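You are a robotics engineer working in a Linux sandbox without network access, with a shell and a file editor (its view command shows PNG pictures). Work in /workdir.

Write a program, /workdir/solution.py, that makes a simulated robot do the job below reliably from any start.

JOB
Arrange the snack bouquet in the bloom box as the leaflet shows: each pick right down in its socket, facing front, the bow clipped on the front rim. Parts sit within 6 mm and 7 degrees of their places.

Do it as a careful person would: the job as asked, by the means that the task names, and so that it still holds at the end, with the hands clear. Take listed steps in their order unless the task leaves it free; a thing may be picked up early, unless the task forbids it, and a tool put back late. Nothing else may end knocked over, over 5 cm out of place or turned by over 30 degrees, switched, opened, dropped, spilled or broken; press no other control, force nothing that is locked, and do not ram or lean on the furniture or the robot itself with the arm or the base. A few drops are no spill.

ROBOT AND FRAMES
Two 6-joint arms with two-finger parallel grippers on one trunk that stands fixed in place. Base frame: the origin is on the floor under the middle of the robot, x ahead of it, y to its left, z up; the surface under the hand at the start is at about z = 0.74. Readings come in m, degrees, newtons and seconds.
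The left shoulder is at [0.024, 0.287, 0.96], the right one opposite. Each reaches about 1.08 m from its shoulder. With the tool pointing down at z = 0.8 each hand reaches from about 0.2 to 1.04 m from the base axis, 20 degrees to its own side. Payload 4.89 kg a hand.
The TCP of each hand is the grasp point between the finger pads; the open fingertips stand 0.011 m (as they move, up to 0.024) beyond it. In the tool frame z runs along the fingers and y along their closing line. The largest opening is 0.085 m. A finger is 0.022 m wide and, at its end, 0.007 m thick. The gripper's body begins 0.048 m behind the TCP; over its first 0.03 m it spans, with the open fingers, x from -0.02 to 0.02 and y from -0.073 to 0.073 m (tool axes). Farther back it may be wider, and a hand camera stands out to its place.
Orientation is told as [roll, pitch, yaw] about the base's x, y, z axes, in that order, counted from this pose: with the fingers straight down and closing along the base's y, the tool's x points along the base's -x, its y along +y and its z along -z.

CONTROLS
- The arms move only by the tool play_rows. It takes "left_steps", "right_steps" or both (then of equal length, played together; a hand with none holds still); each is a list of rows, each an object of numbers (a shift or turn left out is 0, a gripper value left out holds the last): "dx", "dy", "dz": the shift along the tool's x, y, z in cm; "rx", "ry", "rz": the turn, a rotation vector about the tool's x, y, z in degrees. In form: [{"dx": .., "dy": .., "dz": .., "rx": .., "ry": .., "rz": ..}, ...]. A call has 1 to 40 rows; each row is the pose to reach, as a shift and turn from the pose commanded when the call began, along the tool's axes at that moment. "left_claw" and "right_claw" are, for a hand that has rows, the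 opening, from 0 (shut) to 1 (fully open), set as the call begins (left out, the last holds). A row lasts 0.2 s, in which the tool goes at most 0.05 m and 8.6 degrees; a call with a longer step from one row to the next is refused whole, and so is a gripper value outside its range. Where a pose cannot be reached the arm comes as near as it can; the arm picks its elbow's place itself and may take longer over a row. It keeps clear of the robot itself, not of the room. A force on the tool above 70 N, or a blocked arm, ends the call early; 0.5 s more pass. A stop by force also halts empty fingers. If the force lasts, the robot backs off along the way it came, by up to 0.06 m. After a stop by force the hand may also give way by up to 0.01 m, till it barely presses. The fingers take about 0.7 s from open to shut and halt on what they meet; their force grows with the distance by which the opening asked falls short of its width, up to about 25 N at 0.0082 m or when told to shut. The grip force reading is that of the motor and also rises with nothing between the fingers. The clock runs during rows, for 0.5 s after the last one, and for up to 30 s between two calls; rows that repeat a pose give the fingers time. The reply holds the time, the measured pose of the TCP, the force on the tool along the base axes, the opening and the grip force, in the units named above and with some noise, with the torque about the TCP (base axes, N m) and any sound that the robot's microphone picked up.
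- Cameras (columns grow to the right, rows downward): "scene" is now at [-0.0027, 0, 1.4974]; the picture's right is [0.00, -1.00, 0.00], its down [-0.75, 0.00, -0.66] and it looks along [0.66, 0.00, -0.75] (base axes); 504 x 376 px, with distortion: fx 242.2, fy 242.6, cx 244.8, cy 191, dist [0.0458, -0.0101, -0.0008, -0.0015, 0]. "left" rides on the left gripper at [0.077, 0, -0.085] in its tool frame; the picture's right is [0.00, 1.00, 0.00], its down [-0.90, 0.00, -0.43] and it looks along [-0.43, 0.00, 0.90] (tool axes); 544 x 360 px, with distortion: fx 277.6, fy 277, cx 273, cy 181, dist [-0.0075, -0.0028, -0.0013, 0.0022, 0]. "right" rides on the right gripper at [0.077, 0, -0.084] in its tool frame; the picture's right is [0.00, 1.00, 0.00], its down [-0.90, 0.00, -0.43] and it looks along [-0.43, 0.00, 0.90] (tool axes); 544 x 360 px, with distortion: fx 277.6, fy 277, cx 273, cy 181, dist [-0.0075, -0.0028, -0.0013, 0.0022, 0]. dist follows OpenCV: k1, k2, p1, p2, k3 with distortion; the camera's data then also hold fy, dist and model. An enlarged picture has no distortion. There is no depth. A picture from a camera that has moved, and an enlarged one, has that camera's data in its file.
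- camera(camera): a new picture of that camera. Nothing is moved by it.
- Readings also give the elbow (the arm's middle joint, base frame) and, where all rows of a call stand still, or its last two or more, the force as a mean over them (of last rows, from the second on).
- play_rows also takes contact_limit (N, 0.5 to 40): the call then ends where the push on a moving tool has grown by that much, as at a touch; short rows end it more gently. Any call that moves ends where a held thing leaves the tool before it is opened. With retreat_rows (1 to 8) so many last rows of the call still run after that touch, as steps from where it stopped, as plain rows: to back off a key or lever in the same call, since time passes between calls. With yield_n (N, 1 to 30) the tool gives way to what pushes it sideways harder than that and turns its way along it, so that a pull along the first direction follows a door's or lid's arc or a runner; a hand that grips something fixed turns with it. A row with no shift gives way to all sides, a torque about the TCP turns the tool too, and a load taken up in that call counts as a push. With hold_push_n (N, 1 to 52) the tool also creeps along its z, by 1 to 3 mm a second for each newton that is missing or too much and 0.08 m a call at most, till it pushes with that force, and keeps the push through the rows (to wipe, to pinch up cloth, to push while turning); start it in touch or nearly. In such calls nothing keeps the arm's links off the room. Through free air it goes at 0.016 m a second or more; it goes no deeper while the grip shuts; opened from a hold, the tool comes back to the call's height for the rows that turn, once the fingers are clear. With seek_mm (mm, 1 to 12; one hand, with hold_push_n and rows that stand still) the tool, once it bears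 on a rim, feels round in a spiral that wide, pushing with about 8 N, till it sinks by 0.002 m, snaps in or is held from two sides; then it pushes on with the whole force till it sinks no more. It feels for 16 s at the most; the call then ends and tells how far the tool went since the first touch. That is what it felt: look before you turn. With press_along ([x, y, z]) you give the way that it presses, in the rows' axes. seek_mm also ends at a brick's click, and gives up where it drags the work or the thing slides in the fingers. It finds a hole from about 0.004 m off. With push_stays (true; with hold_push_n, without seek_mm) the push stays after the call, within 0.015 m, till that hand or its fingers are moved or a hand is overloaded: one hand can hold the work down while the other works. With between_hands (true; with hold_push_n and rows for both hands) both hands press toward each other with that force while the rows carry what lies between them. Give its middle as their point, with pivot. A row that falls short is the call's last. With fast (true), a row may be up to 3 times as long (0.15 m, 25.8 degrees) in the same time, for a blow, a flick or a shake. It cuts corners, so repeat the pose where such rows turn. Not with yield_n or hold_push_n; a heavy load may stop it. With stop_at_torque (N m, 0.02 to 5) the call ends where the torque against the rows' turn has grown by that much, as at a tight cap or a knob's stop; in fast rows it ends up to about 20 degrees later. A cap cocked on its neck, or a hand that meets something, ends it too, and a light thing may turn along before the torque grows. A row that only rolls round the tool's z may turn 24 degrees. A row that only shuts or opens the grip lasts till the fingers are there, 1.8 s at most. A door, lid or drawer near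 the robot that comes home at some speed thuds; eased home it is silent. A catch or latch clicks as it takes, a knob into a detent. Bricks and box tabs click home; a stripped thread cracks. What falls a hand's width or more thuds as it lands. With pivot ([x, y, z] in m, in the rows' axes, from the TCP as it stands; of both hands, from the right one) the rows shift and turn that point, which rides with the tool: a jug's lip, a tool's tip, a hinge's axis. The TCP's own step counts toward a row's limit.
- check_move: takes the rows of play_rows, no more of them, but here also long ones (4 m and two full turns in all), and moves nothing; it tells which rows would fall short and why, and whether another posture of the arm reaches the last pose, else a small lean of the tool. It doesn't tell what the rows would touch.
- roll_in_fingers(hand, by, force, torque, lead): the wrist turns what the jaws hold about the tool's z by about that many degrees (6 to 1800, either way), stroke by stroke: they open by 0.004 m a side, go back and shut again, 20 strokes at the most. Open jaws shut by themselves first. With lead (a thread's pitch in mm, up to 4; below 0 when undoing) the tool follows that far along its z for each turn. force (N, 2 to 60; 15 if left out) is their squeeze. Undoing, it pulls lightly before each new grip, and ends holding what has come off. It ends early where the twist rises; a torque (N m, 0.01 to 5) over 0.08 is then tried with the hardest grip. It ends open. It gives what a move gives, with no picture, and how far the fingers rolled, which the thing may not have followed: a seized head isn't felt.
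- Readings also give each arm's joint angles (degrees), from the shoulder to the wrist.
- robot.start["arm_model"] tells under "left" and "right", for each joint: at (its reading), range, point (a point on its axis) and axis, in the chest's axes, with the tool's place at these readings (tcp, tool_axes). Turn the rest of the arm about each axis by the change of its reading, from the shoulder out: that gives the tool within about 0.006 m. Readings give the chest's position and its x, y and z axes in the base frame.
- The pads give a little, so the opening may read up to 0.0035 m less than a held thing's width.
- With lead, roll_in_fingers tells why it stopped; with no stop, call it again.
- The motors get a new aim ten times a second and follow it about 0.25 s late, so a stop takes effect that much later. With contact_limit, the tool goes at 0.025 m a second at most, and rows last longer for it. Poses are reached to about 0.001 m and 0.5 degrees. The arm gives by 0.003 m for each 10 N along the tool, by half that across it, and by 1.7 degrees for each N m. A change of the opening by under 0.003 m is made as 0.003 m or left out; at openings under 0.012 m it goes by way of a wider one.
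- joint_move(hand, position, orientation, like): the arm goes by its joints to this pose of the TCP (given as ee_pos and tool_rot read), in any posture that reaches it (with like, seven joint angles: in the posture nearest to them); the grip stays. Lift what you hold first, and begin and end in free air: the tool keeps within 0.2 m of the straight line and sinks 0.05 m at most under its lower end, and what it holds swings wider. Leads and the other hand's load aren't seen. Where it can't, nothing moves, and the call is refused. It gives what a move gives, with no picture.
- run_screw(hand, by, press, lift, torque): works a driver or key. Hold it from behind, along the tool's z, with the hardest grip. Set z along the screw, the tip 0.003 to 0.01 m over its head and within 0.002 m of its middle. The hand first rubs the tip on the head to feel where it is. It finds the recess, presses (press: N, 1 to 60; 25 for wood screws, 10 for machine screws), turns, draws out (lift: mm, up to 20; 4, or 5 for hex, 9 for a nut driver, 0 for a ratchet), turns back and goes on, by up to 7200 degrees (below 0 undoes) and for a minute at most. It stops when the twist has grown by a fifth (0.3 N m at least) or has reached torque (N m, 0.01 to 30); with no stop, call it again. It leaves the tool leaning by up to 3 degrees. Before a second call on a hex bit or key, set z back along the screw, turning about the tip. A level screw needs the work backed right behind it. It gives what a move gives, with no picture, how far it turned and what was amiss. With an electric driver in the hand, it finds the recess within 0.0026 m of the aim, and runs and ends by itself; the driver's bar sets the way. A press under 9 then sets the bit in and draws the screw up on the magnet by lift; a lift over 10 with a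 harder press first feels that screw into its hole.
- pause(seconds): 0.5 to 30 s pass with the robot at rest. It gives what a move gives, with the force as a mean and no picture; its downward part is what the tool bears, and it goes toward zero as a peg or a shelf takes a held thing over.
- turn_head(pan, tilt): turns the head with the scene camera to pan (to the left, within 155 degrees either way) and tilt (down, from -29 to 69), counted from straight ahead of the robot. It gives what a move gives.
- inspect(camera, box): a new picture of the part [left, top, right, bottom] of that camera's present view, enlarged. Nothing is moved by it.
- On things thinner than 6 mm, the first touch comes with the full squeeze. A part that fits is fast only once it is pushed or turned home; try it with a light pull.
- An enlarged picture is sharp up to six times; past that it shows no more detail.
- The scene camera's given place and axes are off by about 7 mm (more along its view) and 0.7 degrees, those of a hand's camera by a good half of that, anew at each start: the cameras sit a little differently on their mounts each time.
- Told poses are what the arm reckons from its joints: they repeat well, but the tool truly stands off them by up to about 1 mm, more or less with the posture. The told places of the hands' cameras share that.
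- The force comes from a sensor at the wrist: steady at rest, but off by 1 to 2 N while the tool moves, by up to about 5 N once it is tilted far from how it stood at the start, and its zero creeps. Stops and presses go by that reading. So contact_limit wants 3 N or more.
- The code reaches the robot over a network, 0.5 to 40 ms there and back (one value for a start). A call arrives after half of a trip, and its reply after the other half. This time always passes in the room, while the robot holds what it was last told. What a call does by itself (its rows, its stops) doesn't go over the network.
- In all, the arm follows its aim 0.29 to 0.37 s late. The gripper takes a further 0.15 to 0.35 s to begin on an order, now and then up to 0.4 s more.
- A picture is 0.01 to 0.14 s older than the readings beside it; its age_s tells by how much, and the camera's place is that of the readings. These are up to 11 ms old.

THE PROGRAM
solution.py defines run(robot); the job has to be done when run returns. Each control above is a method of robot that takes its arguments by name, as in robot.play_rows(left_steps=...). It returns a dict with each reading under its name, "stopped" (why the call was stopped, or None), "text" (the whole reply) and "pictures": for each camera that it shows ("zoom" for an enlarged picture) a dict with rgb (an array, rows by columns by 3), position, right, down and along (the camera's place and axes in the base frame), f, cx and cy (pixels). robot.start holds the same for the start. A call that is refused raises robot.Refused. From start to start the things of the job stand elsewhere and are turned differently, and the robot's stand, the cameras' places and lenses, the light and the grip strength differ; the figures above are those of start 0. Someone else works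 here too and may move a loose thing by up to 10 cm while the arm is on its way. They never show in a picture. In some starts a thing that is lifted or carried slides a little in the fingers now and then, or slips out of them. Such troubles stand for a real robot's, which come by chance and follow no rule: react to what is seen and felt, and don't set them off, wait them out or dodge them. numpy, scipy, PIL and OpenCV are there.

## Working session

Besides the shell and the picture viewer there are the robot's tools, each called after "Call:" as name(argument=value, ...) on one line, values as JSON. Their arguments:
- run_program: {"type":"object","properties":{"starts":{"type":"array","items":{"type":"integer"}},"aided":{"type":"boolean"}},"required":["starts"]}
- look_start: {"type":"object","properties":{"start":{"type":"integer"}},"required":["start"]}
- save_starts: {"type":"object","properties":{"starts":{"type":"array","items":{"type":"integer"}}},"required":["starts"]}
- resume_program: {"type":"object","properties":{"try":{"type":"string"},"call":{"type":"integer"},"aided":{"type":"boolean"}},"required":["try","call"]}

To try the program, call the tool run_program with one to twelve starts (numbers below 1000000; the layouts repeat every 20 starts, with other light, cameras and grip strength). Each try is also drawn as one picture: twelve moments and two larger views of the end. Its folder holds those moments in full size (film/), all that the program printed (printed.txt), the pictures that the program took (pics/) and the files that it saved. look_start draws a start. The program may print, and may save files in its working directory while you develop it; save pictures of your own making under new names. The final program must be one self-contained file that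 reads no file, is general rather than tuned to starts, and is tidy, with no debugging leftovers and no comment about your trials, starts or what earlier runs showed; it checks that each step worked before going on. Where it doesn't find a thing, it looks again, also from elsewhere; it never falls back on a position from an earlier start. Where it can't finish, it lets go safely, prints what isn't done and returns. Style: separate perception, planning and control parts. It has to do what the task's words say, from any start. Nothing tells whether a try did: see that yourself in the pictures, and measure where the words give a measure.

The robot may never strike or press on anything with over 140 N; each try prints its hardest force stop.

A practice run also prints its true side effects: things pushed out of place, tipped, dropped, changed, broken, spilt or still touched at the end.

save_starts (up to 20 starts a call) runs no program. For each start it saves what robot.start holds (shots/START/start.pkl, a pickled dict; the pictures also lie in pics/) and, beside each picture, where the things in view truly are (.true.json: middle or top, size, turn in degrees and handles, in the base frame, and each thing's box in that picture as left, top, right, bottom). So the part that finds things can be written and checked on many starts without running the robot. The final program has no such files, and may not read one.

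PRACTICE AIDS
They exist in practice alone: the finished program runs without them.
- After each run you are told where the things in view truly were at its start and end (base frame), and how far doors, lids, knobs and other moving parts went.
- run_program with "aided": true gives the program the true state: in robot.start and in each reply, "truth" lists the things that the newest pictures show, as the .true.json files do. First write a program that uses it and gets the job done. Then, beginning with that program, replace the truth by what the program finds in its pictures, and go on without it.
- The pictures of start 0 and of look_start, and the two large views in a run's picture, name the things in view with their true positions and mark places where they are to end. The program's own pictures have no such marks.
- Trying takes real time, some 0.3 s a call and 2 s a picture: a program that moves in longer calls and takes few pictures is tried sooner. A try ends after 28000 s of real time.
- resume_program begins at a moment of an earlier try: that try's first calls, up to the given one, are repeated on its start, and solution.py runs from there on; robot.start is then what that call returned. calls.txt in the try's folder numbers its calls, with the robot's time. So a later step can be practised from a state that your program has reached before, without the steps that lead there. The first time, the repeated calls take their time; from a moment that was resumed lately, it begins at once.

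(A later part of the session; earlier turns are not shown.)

```bash
cd /workdir && cat dev/ed.py dev/lib.py dev/tr.sh dev/l.sh; cat dev/main_stress* dev/inject.py 2>/dev/null | head -150
```

```text
G,M,P,L,C=['/workdir/src/%s.py'%n for n in('10_geometry','20_models','30_perception','40_planning','50_control')]
H='/workdir/dev/hooks.py'
def sub(f,a,b):
    s=open(f).read();assert s.count(a)==1,(f,s.count(a),a);open(f,'w').write(s.replace(a,b))
def swap(f,start,end,new):
    s=open(f).read();a=s.index(start);b=s.index(end,a+1) if end else len(s);open(f,'w').write(s[:a]+new+s[b:])
import glob,pickle,time,sys
_src=''.join(open(f).read() for f in sorted(glob.glob('/workdir/src/*.py')))
open('/tmp/_all.py','w').write(_src)
exec(compile(_src,'/tmp/_all.py','exec'))
np.set_printoptions(precision=2,suppress=True,linewidth=170)
def rpy(p,r): return pose(p,Rotation.from_euler('xyz',r,degrees=True).as_matrix())@DOWN
def ld(f,cam=None,known=None):
    p=pickle.load(open(f,'rb'));k=Solids() if known is None else known
    if 'ee' in p:k=k+gripper(p['gap']).grown(.001).at(rpy(p['ee'],p['rot']))
    v=View(p,cam or Camera(),k);v.raw=p;return v
def draw(v,solids,T=np.eye(4),im=None,sc=2,col=(255,255,0),step=1.5*MM):
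    if im is None:im=cv2.resize(np.clip(v.image*180,0,255).astype(np.uint8)[:,:,::-1],None,fx=sc,fy=sc,interpolation=cv2.INTER_CUBIC)
    s=solids.at(T);s=Solids(s.poses,s.halves,np.where(s.colours=='','x',s.colours))
    P,_,_=outline(s,edge_points(s,step),Solids(),v.pose[:3,3]);P=P[apply(inv(v.pose),P)[:,2]>.01]
    for u in (v.project(P)+.5)*sc-.5:cv2.circle(im,(int(round(u[0])),int(round(u[1]))),0 if sc<2 else 1,col,-1)
    return im
def mont(ims,cols,out='/workdir/v.png',sc=1,rot=True):
    ims=[i[::-1,::-1] if rot else i for i in ims]
    h=max(i.shape[0] for i in ims);w=max(i.shape[1] for i in ims)
    ims=[cv2.copyMakeBorder(np.ascontiguousarray(i),0,h-i.shape[0],0,w-i.shape[1],0) for i in ims]
    while len(ims)%cols: ims.append(np.zeros_like(ims[0]))
    m=np.vstack([np.hstack(ims[i:i+cols]) for i in range(0,len(ims),cols)])
    if sc!=1:m=cv2.resize(m,None,fx=sc,fy=sc,interpolation=cv2.INTER_CUBIC if sc>1 else cv2.INTER_AREA)
    cv2.imwrite(out,m)
def yaw(T): return np.degrees(np.arctan2(T[1,0],T[0,0]))
def tbox(truth):
    t=[t for t in truth if t['name']=='bloom box'][0];return shift(*t['centre'][:2],TABLE)@turn('z',t['yaw'])
def track(truth,i):
    if i==0:t=[t for t in truth if t['name']=='greeting pick'][0];return shift(*t['centre'][:2],TABLE)@turn('z',t['yaw'])@shift(-.048,-.03)
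    w=[t for t in truth if t['name']=='wafer pick'];return shift(*np.mean([t['centre'][:2] for t in w],0),TABLE)@turn('z',w[0]['yaw'])@shift(0,.039)
_CAMS={}
def lv(run,n,cam=None):
    """view n of a run folder"""
    d=pickle.load(open(f'{rdir(run)}/v{n:03d}.pk','rb'));p=dict(d['pic']);p['rgb']=cv2.imdecode(np.frombuffer(p['png'],np.uint8),1)
    c=cam or Camera()
    if cam is None: c.mount=d['mount']
    c.casts=list(d['casts'][:-1]);v=View(p,c,Solids(*d['known']),d['slack']);v.raw=d;v.id=n;return v
def rdir(run): return run if '/' in str(run) else sorted(glob.glob(f'/workdir/runs/{run}*'))[0]
def groups(views,pattern,T,blur): return [(n,w,round(float(likeness(views,[(n,w,p)],T[None],blur)[0]),2)) for n,w,p in pattern]
KINDS={k.name:k for k in (PINK_DAISY,WHITE_DAISY,OWL,GREETING,COCONUT,WAFER,MONEY,BOW,BOX,RACKS[0][0],RACKS[1][0])}
class H:
    def __init__(s,side,p=None,gap=.085):
        s.side=side;s.arm=Arm(side);s.gap=gap;s.trail=[];s.home=shift(.4,.62*s.arm.sign,1.12)@DOWN;s.pose=s.home if p is None else p
    solids=Hand.solids
def world_of(w,hands=None,clutter=None):
    W=World([H(k,*(hands[k] if hands else ())) for k in ('left','right')]);by={h.side:h for h in W.hands};by[None]=None
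    for n,T,c,*fl in w['things']:
        t=Thing(KINDS[n],T,by[c]);t.home,t.pinched=fl or (c=='bloom box',c in('left','right') and n!='bow' and abs(T[1,0])>.7)
        if t.home: t.local=min((s for st in LEAFLET for k,s in st),key=lambda s:apart(s,T)[0])
        if n=='bloom box':W.box=by[n]=t
        elif 'rack' in n:W.racks.append(t);by[n]=t
        else:W.parts.append(t)
    W.bare=w['bare'];W.missing=[(KINDS[n],p) for n,p in w['missing']]
    W.clutter=Solids() if clutter is None else Solids(*clutter,['']*len(clutter[1]))
    return W
def endw(run):
    e=pickle.load(open(rdir(run)+'/end.pk','rb'));return world_of(e['world'],None,e['clutter'])
def resid(v,solids,T,im=None,sc=2,reach=3,step=3*MM):
    """draws matched edge points: green <1px, yellow else, red none; returns im, list"""
    if im is None:im=cv2.resize(np.clip(v.image*180,0,255).astype(np.uint8)[:,:,::-1],None,fx=sc,fy=sc,interpolation=cv2.INTER_CUBIC)
    cam=inv(T)@v.pose;P,A,C=outline(solids,edge_points(solids,step),v.known.at(inv(T)),cam[:3,3]);L=apply(inv(cam),P);u=v.pixels(L)
    k=((u>6)&(u<np.array(v.hue.shape[::-1])-7)).all(1);P,A,C,L,u=P[k],A[k],C[k],L[k],u[k]
    if not len(P): return im,(P,C,np.zeros(0))
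    n,o=match_edges(v,L,A@cam[:3,:3],C,reach)
    for p,oo in zip((u+.5)*sc-.5,o):cv2.circle(im,(int(round(p[0])),int(round(p[1]))),1,(0,0,255) if np.isnan(oo) else (0,255,0) if abs(oo)<1 else (0,255,255) if oo>0 else (255,100,0),-1)
    return im,(P,C,o*L[:,2]/v.f*1000)
def crop(im,v,P,sc=2,m=10):
    u=v.project(P)*sc;a=np.clip(u.min(0)-m,0,None).astype(int);b=(u.max(0)+m).astype(int);return im[a[1]:b[1],a[0]:b[0]]
import re
def at_line(run,line,after=False):
    """world at the last view before a log line (or the first after it)"""
    L=open(rdir(run)+'/log.txt').read().split('\n');t=int(re.match(r' *(\d+)',[l for l in L[:line] if re.match(r' *\d+ c',l)][-1])[1])
    fs=sorted(glob.glob(rdir(run)+'/v*.pk'));lo,hi=0,len(fs)-1
    while lo<hi:
        m=(lo+hi+1)//2
        if pickle.load(open(fs[m],'rb'))['t']<=t+.5: lo=m
        else: hi=m-1
    d=pickle.load(open(fs[lo+after],'rb'));e=pickle.load(open(rdir(run)+'/end.pk','rb'));W=world_of(d['world'],d['hands'],e['clutter']);W.truth=d['truth'];W.n=lo+after+1
    return W
def blockers(W,hand,tool,gap,*without,load=Solids(),lim=.003):
    q=hand.arm.joints(tool[None])
    if not hand.arm.allows(q)[0]: return 'reach %s'%q[0].round()
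    items=[(t.model.name+('@'+(t.carrier.model.name[:5] if isinstance(t.carrier,Thing) else 'hand') if t.carrier else ''),t.solids()) for t in [W.box]+W.racks+W.parts if t not in without and t.carrier not in without]+[('clutter',W.clutter),('table',TABLETOP),('trunk',TRUNK)]
    r=[(n,Mover(hand.arm,gripper(gap)+load,s).room(q,.02)[0]) for n,s in items if len(s)]
    return ' '.join('%s:%.0f'%(n,x*1000) for n,x in r if x<lim)
def tru(v,name):
    return [(np.array(t['centre'])*1000).round().tolist()+[t['yaw'],t.get('tilt')] for t in v.raw['truth'] or [] if name in t['name']]
def nviews(r): return len(glob.glob(rdir(r)+'/v*.pk'))
#!/bin/bash
for d in /workdir/runs/$1*; do echo "== $(basename $d)"; grep -n 'Trouble:\|DROP\|nowhere\|Error' $d/log.txt | grep -v 'injected\|EXC' | sed 's/Trouble: //; s/  */ /g' | cut -c1-${2:-90} | awk -F: '{k=$2; if(k==p){n++} else {if(n)printf " x%d",n+1; printf "\n%s",$0; n=0}; p=k} END{if(n)printf " x%d",n+1; print ""}' | grep .; done
#!/bin/bash
# l.sh RUN from to
sed -n "$2,$3p" /workdir/runs/$1/log.txt | grep -v 'route [0-9]\|EXC in\| fill \|pick_up \| study \|recover \| gauge [lr]' | awk '/ fit v/{f=$0;next} {if(f&&!/find_held/)print f;f="";print}' | sed 's/  */ /g; s/ c[0-9]* / /' | cut -c1-${4:-120}
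# practice only: let held parts fall at random moments, to exercise the recovery
INJ = dict(p=0.0, left=None, rng=None, kinds=None, n=0)
_grasp = Job.grasp
def _gr(s, hand, part, grip, width, pinched=False):
    _grasp(s, hand, part, grip, width, pinched); r = INJ['rng']; INJ['left'] = None
    fresh = not pinched and not getattr(s, 'passing', 0)
    if r.random() < (INJ['kinds'] or {}).get(part.model.name, INJ['p']) * (1 if fresh else 0.2) and INJ['n'] > 0:
        INJ['left'] = r.choice([r.uniform(0.01, 0.25), r.uniform(0.1, 0.8)])
Job.grasp = _gr
_swing = Hand.swing
def _sw(s, q, pace):
    if INJ['left'] is not None and JOB.world.load(s):
        a = s.arm.joints(s.pose); d = np.linalg.norm(np.diff(s.arm.tool(np.linspace(a, q, 20))[:, :3, 3], axis=0), axis=1).sum()
        if d > INJ['left']:
            _swing(s, a + (q - a) * INJ['left'] / d, pace); INJ['left'] = None; INJ['n'] -= 1; part = JOB.world.load(s)[0]
            INJ['kinds'] = {k: v for k, v in (INJ['kinds'] or {}).items() if k != part.model.name}
            _p('DROP', part.model.name, _short(part.pose)); s.fingers(s.gap + 0.012); raise Trouble('injected drop')
        INJ['left'] -= d
    _swing(s, q, pace)
Hand.swing = _sw
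def seed(robot): INJ['rng'] = np.random.default_rng(zlib.crc32(robot.start['pictures']['scene']['rgb'].tobytes()))
_attempt = Job.attempt
def _at(s, *a):
    if LOG['t'] > 2800: raise RuntimeError('time cap')
    return _attempt(s, *a)
Job.attempt = _at
def run(robot):
    t0 = time.process_time(); seed(robot); INJ.update(n=3, p=0.08, kinds={'bow': 0.6})
    try: _run(Spy(robot))
    except Exception: traceback.print_exc(file=_logf); _print('CRASH')
    _dump()
    print('END', [k.name for st in LEAFLET for k, _ in JOB.empty_seats(st)], 'cpu %.0f' % (time.process_time() - t0))
# practice only: let held parts fall at random moments, to exercise the recovery
INJ = dict(p=0.0, left=None, rng=None, kinds=None, n=0)
_grasp = Job.grasp
def _gr(s, hand, part, grip, width, pinched=False):
    _grasp(s, hand, part, grip, width, pinched); r = INJ['rng']; INJ['left'] = None
    fresh = not pinched and not getattr(s, 'passing', 0)
    if r.random() < (INJ['kinds'] or {}).get(part.model.name, INJ['p']) * (1 if fresh else 0.2) and INJ['n'] > 0:
        INJ['left'] = r.choice([r.uniform(0.01, 0.25), r.uniform(0.1, 0.8)])
Job.grasp = _gr
_swing = Hand.swing
def _sw(s, q, pace):
    if INJ['left'] is not None and JOB.world.load(s):
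        a = s.arm.joints(s.pose); d = np.linalg.norm(np.diff(s.arm.tool(np.linspace(a, q, 20))[:, :3, 3], axis=0), axis=1).sum()
        if d > INJ['left']:
            _swing(s, a + (q - a) * INJ['left'] / d, pace); INJ['left'] = None; INJ['n'] -= 1; part = JOB.world.load(s)[0]
            INJ['kinds'] = {k: v for k, v in (INJ['kinds'] or {}).items() if k != part.model.name}
            _p('DROP', part.model.name, _short(part.pose)); s.fingers(s.gap + 0.012); raise Trouble('injected drop')
        INJ['left'] -= d
    _swing(s, q, pace)
Hand.swing = _sw
def seed(robot): INJ['rng'] = np.random.default_rng(zlib.crc32(robot.start['pictures']['scene']['rgb'].tobytes()))
```

```bash
cd /workdir && cat src/10_geometry.py src/20_models.py
```

```text
"""Arrange the snack bouquet in the bloom box, in the order that the leaflet gives.

The file has five parts: geometry, models, perception, planning and control.
Lengths are in metres, angles in degrees and poses are 4 x 4 matrices, unless said otherwise.
"""
import contextlib
import copy
import itertools
from dataclasses import dataclass

import cv2
import numpy as np
from scipy.sparse.csgraph import dijkstra
from scipy.spatial.transform import Rotation

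MM = 0.001

# ======================================================================================
# Geometry
# ======================================================================================

CORNERS = np.array(list(itertools.product((-1, 1), repeat=3)), float)


def pose(position=(0, 0, 0), axes=np.eye(3)):
    T = np.eye(4)
    T[:3, :3], T[:3, 3] = axes, position
    return T


def shift(x=0.0, y=0.0, z=0.0):
    return pose((x, y, z))


def twist(v):
    """Pose(s) from a shift and a rotation vector in radians."""
    v = np.asarray(v, float)
    T = np.tile(np.eye(4), v.shape[:-1] + (1, 1))
    T[..., :3, :3] = Rotation.from_rotvec(v[..., 3:].reshape(-1, 3)).as_matrix().reshape(v.shape[:-1] + (3, 3))
    T[..., :3, 3] = v[..., :3]
    return T


def turn(axis, angle):
    """Pose(s) turned about the x, y or z axis."""
    return twist(np.multiply.outer(np.radians(angle), np.eye(6)[3 + "xyz".index(axis)]))


def untwist(T):
    return np.concatenate([T[..., :3, 3], Rotation.from_matrix(T[..., :3, :3]).as_rotvec()], -1)


def inv(T):
    return np.linalg.inv(T)


def apply(T, points):
    return np.asarray(points, float) @ np.swapaxes(T[..., :3, :3], -1, -2) + (
        T[:3, 3] if T.ndim == 2 else T[..., None, :3, 3])


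def unit(v):
    return v / np.maximum(np.linalg.norm(v, axis=-1, keepdims=True), 1e-12)


def apart(A, B):
    """Distance and angle between two poses."""
    d = untwist(inv(A) @ B)
    return np.linalg.norm(d[..., :3], axis=-1), np.degrees(np.linalg.norm(d[..., 3:], axis=-1))


def between(A, B, step=0.01, angle=3.0, most=39):
    """Poses on the straight way from A (left out) to B."""
    length, swing = apart(A, B)
    n = min(int(np.ceil(max(length / step, swing / angle, 1))), most)
    return A @ twist(untwist(inv(A) @ B) * np.linspace(1 / n, 1, n)[:, None])


class Solids:
    """Cuboids, each with a pose, half sizes and the name of its colour."""

    def __init__(self, poses=(), halves=(), colours=()):
        self.poses = np.asarray(poses, float).reshape(-1, 4, 4)
        self.halves = np.asarray(halves, float).reshape(-1, 3)
        self.colours = np.asarray(colours, dtype="U8")

    def __len__(self):
        return len(self.halves)

    def __add__(self, other):
        return Solids(np.concatenate([self.poses, other.poses]), np.concatenate([self.halves, other.halves]),
                      np.concatenate([self.colours, other.colours]))

    def __getitem__(self, index):
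        return Solids(self.poses[index], self.halves[index], self.colours[index])

    def at(self, T):
        return Solids(T @ self.poses, self.halves, self.colours)

    def only(self, *colours):
        return self[np.isin(self.colours, colours)]

    def grown(self, by):
        return Solids(self.poses, self.halves + by, self.colours)

    def blank(self):
        return Solids(self.poses, self.halves, [""] * len(self))

    def corners(self):
        return apply(self.poses, CORNERS * self.halves[:, None]).reshape(-1, 3)

    def distance(self, points):
        """Distance from each point to the nearest cuboid."""
        nearest = np.full(len(points), np.inf)
        for T, half in zip(self.poses, self.halves):
            beyond = np.maximum(np.abs((points - T[:3, 3]) @ T[:3, :3]) - half, 0)
            nearest = np.minimum(nearest, np.linalg.norm(beyond, axis=1))
        return nearest

    def hits(self, origin, ends):
        """Where each ray first enters each cuboid, as a share of the way to its end (inf if it misses)."""
        axes = self.poses[:, :3, :3]
        start = np.einsum("ni,nij->nj", origin - self.poses[:, :3, 3], axes)[:, None]
        way = (ends - origin) @ axes
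        way[np.abs(way) < 1e-12] = 1e-12
        a, b = (-self.halves[:, None] - start) / way, (self.halves[:, None] - start) / way
        enter, leave = np.minimum(a, b).max(2), np.maximum(a, b).min(2)
        return np.where((enter < leave) & (enter > 0), enter, np.inf)

    def hide(self, origin, points):
        return (self.hits(origin, points) < 1).any(0)


def join(parts):
    return sum(parts, Solids())


def block(x, y, z, colour=""):
    """A cuboid from its spans in millimetres; a single number spans that far to both sides."""
    spans = np.array([sorted(s) if np.ndim(s) else (-s, s) for s in (x, y, z)], float) * MM
    return Solids(pose(spans.mean(1)), (spans[:, 1] - spans[:, 0]) / 2, [colour])


def disc(radius, y, z, colour):
    """An octagon about the y axis, at the height z (millimetres)."""
    return join(block(radius, y, 0.414 * radius, colour).at(shift(z=z * MM) @ turn("y", a))
                for a in (0, 45, 90, 135))


def gaps(poses, halves, fixed, limit):
    """Least gap, up to limit, from moving cuboids (states x cuboids) to fixed ones, for each state.

    Thick moving cuboids are an arm's links, and count as rounded.
    """
    least = np.full(len(poses), float(limit))
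    radius = np.where(halves.min(1) > 0.035, halves.min(1), 0)
    reach = np.einsum("smij,mj->smi", np.abs(poses[..., :3, :3]), halves) + limit
    low, high = poses[..., :3, 3] - reach, poses[..., :3, 3] + reach
    size = np.einsum("nij,nj->ni", np.abs(fixed.poses[:, :3, :3]), fixed.halves)
    fixed_low, fixed_high = fixed.poses[:, :3, 3] - size, fixed.poses[:, :3, 3] + size
    m, n = np.nonzero(((low.min(0)[:, None] < fixed_high) & (high.max(0)[:, None] > fixed_low)).all(2))
    s, k = np.nonzero(((low[:, m] < fixed_high[n]) & (high[:, m] > fixed_low[n])).all(2))
    if len(s):
        A, B = poses[s, m[k]], fixed.poses[n[k]]
        a, b = np.swapaxes(A[:, :3, :3], 1, 2), np.swapaxes(B[:, :3, :3], 1, 2)
        axes = np.concatenate([a, b, unit(np.cross(a[:, :, None], b[:, None]).reshape(-1, 9, 3))], 1)
        spread = (np.abs(axes @ A[:, :3, :3]) @ (halves - radius[:, None])[m[k], :, None] + radius[m[k], None, None]
                  + np.abs(axes @ B[:, :3, :3]) @ fixed.halves[n[k], :, None])
        gap = (np.abs(axes @ (A - B)[:, :3, 3:]) - spread)[..., 0]
        np.minimum.at(least, s, np.where(axes.any(2), gap, -np.inf).max(1))
    return least


# ======================================================================================
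# Models: the things of the job and the robot (their figures are in millimetres)
# ======================================================================================

TABLE = 0.74


def spots(x, y, z):
    return np.array(list(itertools.product(np.atleast_1d(x), np.atleast_1d(y), np.atleast_1d(z))), float) * MM


def ring(x, y, z):
    """Points round a level rectangle."""
    along = np.linspace(-0.8, 0.8, 5)
    return np.concatenate([spots(x * along, (-y, y), z), spots((-x, x), y * along, z)])


def circle(radius, y, z, count=8):
    """Points round the y axis, at the height z."""
    return apply(shift(z=z * MM) @ turn("y", np.arange(count) * 360 / count), spots(radius, y, 0))[:, 0]


def border(x, low, high):
    """Points round an upright card."""
    return np.vstack([spots((-x, x), -2, np.linspace(low, high, 7)[1:-1]), spots((-x / 2, x / 2), -2, (low, high))])


@dataclass(frozen=True, eq=False)
class Model:
    name: str
    solids: Solids
    pattern: list      # of (colour or colours from the front and the back, whether it is wanted there, points)


@dataclass(frozen=True, eq=False)
class Part(Model):
    head: np.ndarray   # points in the head
    foot: np.ndarray   # points in what goes into the seat
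    signs: list        # the entries of a pattern that tell whether the part stands in a seat
    hold: np.ndarray   # the point that comes between the pads
    thickness: float   # in the grip
    opening: float     # of the fingers on their way to it
    way_in: tuple      # poses in the seat's frame: well clear of it, just over it, and halfway in


@dataclass(frozen=True, eq=False)
class Pick(Part):
    """A pick's origin is its tip; z runs to its head and its front looks along -y."""
    colour: str        # of the stick
    bare: float        # length of the stick below the head


def make_pick(name, colour, body, front, marks, bare, stick, hold, thickness, opening):
    """A stick runs on behind the head; against yellow its edges can't be told, so there it is left out."""
    solids = block(3.5, 1.2, (0, 2), colour) + block(4, 1.5, (2, bare if front == "yellow" else stick), colour) + body
    shaft, both = np.linspace(4, bare - 4, 6), (colour, colour)
    spine = (front, colour), True, spots(0, 0, np.linspace(bare + 7, stick - 6, 8))
    pattern = [(both, True, spots((-1.5, 1.5), 0, shaft)), (both, False, spots((-8, 8), 0, shaft)),
               (both, False, spots((-2, 2), 0, (-5, -8, -11))), spine] + marks
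    signs = [(both, True, spots(0, 0, np.linspace(31, bare - 3, 6))), spine]
    return Pick(name, solids, pattern, marks[0][2], spots(0, 0, np.linspace(0, bare, 8)), signs,
                np.array([0, *hold]) * MM, thickness * MM, opening * MM, (shift(z=0.05), shift(z=0.037), shift(z=0.014)),
                colour, bare * MM)


def make_daisy(name, petals):
    marks = [((petals, petals), True, circle(13, -8, 70, 12)[np.arange(12) != 3]), (("edge", "edge"), True, circle(16, -9, 70)),
             (("pollen", "stem"), True, spots((-1, 1), -7, 70)), ((petals, "stem"), True, spots((-6, 6), -4, 70))]
    return make_pick(name, "stem", disc(21, (-14.5, -1.5), 70, ""), petals, marks, 49, 73, (-4, 73), 7, 30)


def make_card(name, body, front, inside, outline, *figures):
    return make_pick(name, "stick", body, front, [((front, "plain"), True, inside), (("edge", "edge"), True, outline)], *figures)


def make_packet(name, half, low, high, colours, *figures):
    marks = [(colours, True, spots(np.array([-0.75, 0.75]) * half, -6, np.linspace(low + 6, high - 6, 7))),
             (("edge", "edge"), True, border(half - 1, low, high) - (0, 4 * MM, 0))]
    return make_pick(name, "stick", block(half, (-12.5, -1.5), (low, high)), colours[0], marks, low, *figures)


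PINK_DAISY, WHITE_DAISY = make_daisy("pink daisy", "petal"), make_daisy("white daisy", "plain")
OWL = make_card("owl", block(17.5, (-2.5, -1.5), (50, 144)), "ink", spots((-5, 7), -2, (57, 64, 71, 79, 86, 98, 104, 110, 137)),
                border(14.5, 50, 142), 50, 113, (-2, 133), 1, 24)
GREETING = make_card("greeting", disc(29.5, (-2.5, -1.5), 103, ""), "blue", spots((-16, 16), -2, (90, 103, 116)),
                     circle(28.5, -2, 103, 14), 73, 115, (-0.5, 117), 4, 22)
MONEY = make_card("money", block(32.5, (-2.5, -1.5), (84, 236)), "note", spots((-20, 20), -2, (100, 140, 180, 220)),
                  border(32.5, 84, 236), 84, 198, (-2, 217), 1, 32)
COCONUT = make_packet("coconut", 19, 57, 162, ("wrapper", "wrapper"), 128, (-5.5, 137), 14, 28)
WAFER = make_packet("wafer", 32, 68, 185, ("yellow", "yellow"), 148, (-7, 172), 11, 28)


def make_bow():
    """The bow's origin lies in its clip's slot, where the rim ends up."""
    loops = [(shift(z=-17 * MM) @ turn("y", side * angle), length)
             for angle, length in ((27, 18), (72, 28), (108, 26)) for side in (-1, 1)]
    solids = (block(9, (-3.5, -1.8), (-26, 0), "clip") + block(9, (1.8, 3.7), (-16, 0), "clip")
              + block(9, (-3.5, 3.7), (0, 2.2), "clip") + join(block(5, (-14, -5.3), (0, length)).at(T) for T, length in loops))
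    ends, beyond = (np.vstack([apply(T, spots((-3, 3), -10, length + more)) for T, length in loops]) for more in (-2.5, 4))
    pattern = [("clip", True, ends), ("clip", True, spots((-8, 8), 2.7, (-15, 1.2))), ("clip", True, spots((-8, 8), -2.6, (-25, 1.2))),
               ("clip", False, beyond[4:]), ("clip", False, np.vstack([spots((-7, 7), 8, 6), spots((-20, 20), -9, 3), spots(0, -9, -31)])),
               (("edge", "clip"), True, circle(5, -15, -17)), (("yellow", "edge"), False, spots((-4, 4), 3.7, (-10, -5)))]
    head = spots((-20, -8, 0, 8, 20), -10, (-17, -11))
    return Part("bow", solids, pattern, head, spots((-8, 8), (-2, 3), (-16, -8, 0)), [("clip", True, head)],
                np.array([0, -5.5, -19]) * MM, 55 * MM, 72 * MM,
                (shift(0, -0.02, 0.021), shift(0, 0.0007, 0.02), shift(0, 0.0007, 0.004)))


BOW = make_bow()


def socket_at(x, row, lean):
    return shift(x * MM, (26 * row - 39) * MM, 37.7 * MM) @ turn("y", np.sign(x) * lean)


# The leaflet's steps: which pick goes where in the box, whose front looks along -y.
LEAFLET = [
    [(PINK_DAISY, socket_at(-58, 0, 20)), (WHITE_DAISY, socket_at(-20, 0, 6)),
     (WHITE_DAISY, socket_at(20, 0, 6)), (PINK_DAISY, socket_at(58, 0, 20))],
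    [(OWL, socket_at(-45, 1, 16)), (GREETING, socket_at(0, 1, 0)), (OWL, socket_at(45, 1, 16))],
    [(WAFER, socket_at(-24, 2, 9)), (WAFER, socket_at(24, 2, 9)),
     (COCONUT, socket_at(-66, 2, 24)), (COCONUT, socket_at(66, 2, 24))],
    [(MONEY, socket_at(-46, 3, 18)), (MONEY, socket_at(0, 3, 0)), (MONEY, socket_at(46, 3, 18))],
    [(BOW, shift(0, -54.5 * MM, 68 * MM))],
]
SOCKETS = [seat for step in LEAFLET[:-1] for _, seat in step]
BOX = Model(
    "bloom box",
    join(block(95, (53 * s, 56 * s), (36, 68), "box") + block((92 * s, 95 * s), 53, (36, 68), "box") for s in (-1, 1))
    + block(95, 56, (1, 35.9), "box") + block(95.3, 56.3, (0, 9)) + block(92, 53, (35, 36))
    + join(block(6.35, 3.7, (-4, 27.8), "socket").at(seat) for seat in SOCKETS),
    [("box", True, ring(93.5, 54.5, 60)), ("box", False, ring(70, 35, 66)), ("box", False, ring(112, 73, 0)),
     ("holder", True, np.concatenate([apply(seat, spots(0, 0, (16, 24))) for seat in SOCKETS]))])


def make_rack(name, columns):
    """A rack, and what stands in it from front to back in its left and right column."""
    places = [(kind, shift(x * MM, (60 * row - 90) * MM, (60.5 if kind is BOW else 16) * MM))
              for x, column in zip((-48, 48), columns) for row, kind in enumerate(column)]
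    sockets = [seat for kind, seat in places if kind is not BOW]
    solids = block(84.2, 111.3, (0, 14), "wood") + join(block(6.3, 3.7, (-3, 18.5), "holder").at(s) for s in sockets)
    solids += join(block(15, 1.5, (-44, 0)).at(seat) for kind, seat in places if kind is BOW)
    pattern = [("wood", True, np.concatenate([ring(75, 102, 14), spots((-20, 20), (-60, 0, 60), 14)])),
               ("wood", False, ring(97, 124, 7)),
               ("wood", False, np.concatenate([apply(seat, spots(0, 0, (4, 14))) for seat in sockets]))]
    return Model(name, solids, pattern), places


RACKS = [make_rack("flower rack", [(BOW, WHITE_DAISY, PINK_DAISY, OWL), (PINK_DAISY, WHITE_DAISY, GREETING, OWL)]),
         make_rack("snack rack", [(COCONUT, WAFER, MONEY, MONEY), (COCONUT, WAFER, MONEY)])]

FULL_GAP = 0.085
NUMB = 5 * MM  # the margin round the wrist, its camera and the links, whose touches are not felt
DOWN = turn("y", 180)
CAMERA = shift(0.0775, 0, -0.085) @ turn("y", -25.6) @ turn("z", 90)


def fingertip(gap):
    """How far the fingertips stand beyond the TCP."""
    return (np.sqrt(57.15 ** 2 - (gap / MM / 2 - 5) ** 2) - 32) * MM


def link(start, end, width, thickness):
    """A bar between two points of the tool's y-z plane."""
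    dy, dz = np.subtract(end, start)
    bar = block(width, thickness, (0, np.hypot(dy, dz) + thickness))
    return bar.at(shift(0, start[0] * MM, start[1] * MM) @ turn("x", np.degrees(np.arctan2(-dy, dz))))


def gripper(gap):
    pad, tip = gap / MM / 2, fingertip(gap) / MM
    knuckle = np.interp(pad, (0, 15, 42.5), (56, 61, 65)), np.interp(pad, (0, 15, 42.5), (-62, -69, -85))
    finger = (block(11, (pad, pad + 7), (tip - 8, tip)) + block(11, (pad, pad + 11), (tip - 22, tip - 8))
              + block(12, (pad, pad + 15), (tip - 48, tip - 22)) + link(knuckle, (pad + 22, tip - 46), 14, 7)
              + link((12.7, -77), (pad + 7.7, tip - 46), 19.5, 6) + link((31, -88), knuckle, 14, 8))
    numb = (block(42, 42, (-304, -76)) + block((-55, -30), 18, (-121, -84))
            + block((66, 100), 15, (-116, -82)) + block((37, 70), 8, (-130, -100)))
    return finger + finger.at(turn("z", 180)) + block(20, 44, (-101, -48)) + numb.grown(NUMB)


def jaws(gap):
    """The space between the pads."""
    return block(9, gap / MM / 2, fingertip(gap) / MM - np.array([35, 1]))


class Arm:
    """The kinematics of one arm."""
    UPPER, LOWER, INSET, WRIST, HAND = 0.425, 0.392, 0.134, 0.1, 0.242
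    LOW, HIGH = np.array([-120, -45, 14, -50, 20, -171]), np.array([120, 105, 156, 215, 160, 171])

    def __init__(self, side):
        self.sign = 1 if side == "left" else -1
        self.base = shift(0.06, 0.42 * self.sign, 0.96)
        inward = -self.sign
        self.links = (block(62, (70 * inward, 205 * inward), (-62, 487)) + block(42, (-35 * inward, 49 * inward), (-50, 434))
                      + block(42, (-56 * inward, 168 * inward), 42) + block((-52, 152), 42, 42)).grown(NUMB)

    def frames(self, q):
        """Poses of the four links and of the tool."""
        q, g = np.moveaxis(q, -1, 0), self.sign
        upper = self.base @ turn("z", -g * q[0]) @ turn("y", q[1])
        lower = upper @ shift(z=self.UPPER) @ turn("y", q[2])
        first = lower @ shift(z=self.LOWER) @ turn("y", -q[3])
        second = first @ shift(y=-g * self.INSET)
        tool = second @ shift(self.WRIST) @ turn("x", g * (q[4] - 90)) @ turn("z", g * q[5]) @ DOWN @ shift(z=self.HAND)
        return np.stack([upper, lower, first, second, tool], -3)

    def tool(self, q):
        return self.frames(q)[..., -1, :, :]

    def joints(self, T):
        """Joint angles for tool poses, elbow up; nan where they are out of reach."""
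        g, x, z = self.sign, T[..., :3, 0], T[..., :3, 2]
        wrist = T[..., :3, 3] - self.HAND * z - self.base[:3, 3]
        with np.errstate(invalid="ignore"):
            heading = (np.arctan2(wrist[..., 1], wrist[..., 0])
                       + g * np.arcsin(self.INSET / np.hypot(wrist[..., 0], wrist[..., 1])))
            c, s = np.cos(heading), np.sin(heading)
            pitch = np.arctan2(-z[..., 0] * c - z[..., 1] * s, -z[..., 2])
            w = np.stack([np.cos(pitch) * c, np.cos(pitch) * s, -np.sin(pitch)], -1)
            wrist = wrist - self.WRIST * w
            u, v = wrist[..., 0] * c + wrist[..., 1] * s, wrist[..., 2]
            stretch = (u * u + v * v - self.UPPER ** 2 - self.LOWER ** 2) / (2 * self.UPPER * self.LOWER)
            elbow = np.arccos(stretch - np.clip(stretch - 1, 0, 0.05))
            shoulder = np.arctan2(u, v) - np.arctan2(self.LOWER * np.sin(elbow), self.UPPER + self.LOWER * np.cos(elbow))
            sway = np.arccos(g * (z[..., 0] * s - z[..., 1] * c))
            roll = np.arctan2(g * (x * np.cross(z, w)).sum(-1), -(x * w).sum(-1))
        return np.degrees(np.stack([-g * heading, shoulder, elbow, shoulder + elbow - pitch, sway, roll], -1))

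    def allows(self, q):
        return ((q >= self.LOW) & (q <= self.HIGH)).all(-1)


class Thing:
    """A model at its place: on the table, or riding on a carrier (a rack, the box or a hand)."""

    def __init__(self, model, local, carrier=None):
        self.model, self.local, self.carrier = model, local, carrier
        self.misses = 0       # how often the fingers have missed it, or it has missed its seat
        self.pinched = False  # it is held in a way that does not take it to its seat
        self.home = False     # it is right down in its seat

    @property
    def pose(self):
        return self.local if self.carrier is None else self.carrier.pose @ self.local

    def solids(self):
        return self.model.solids.at(self.pose)

    def pass_to(self, carrier):
        self.local, self.carrier = self.pose if carrier is None else inv(carrier.pose) @ self.pose, carrier
```

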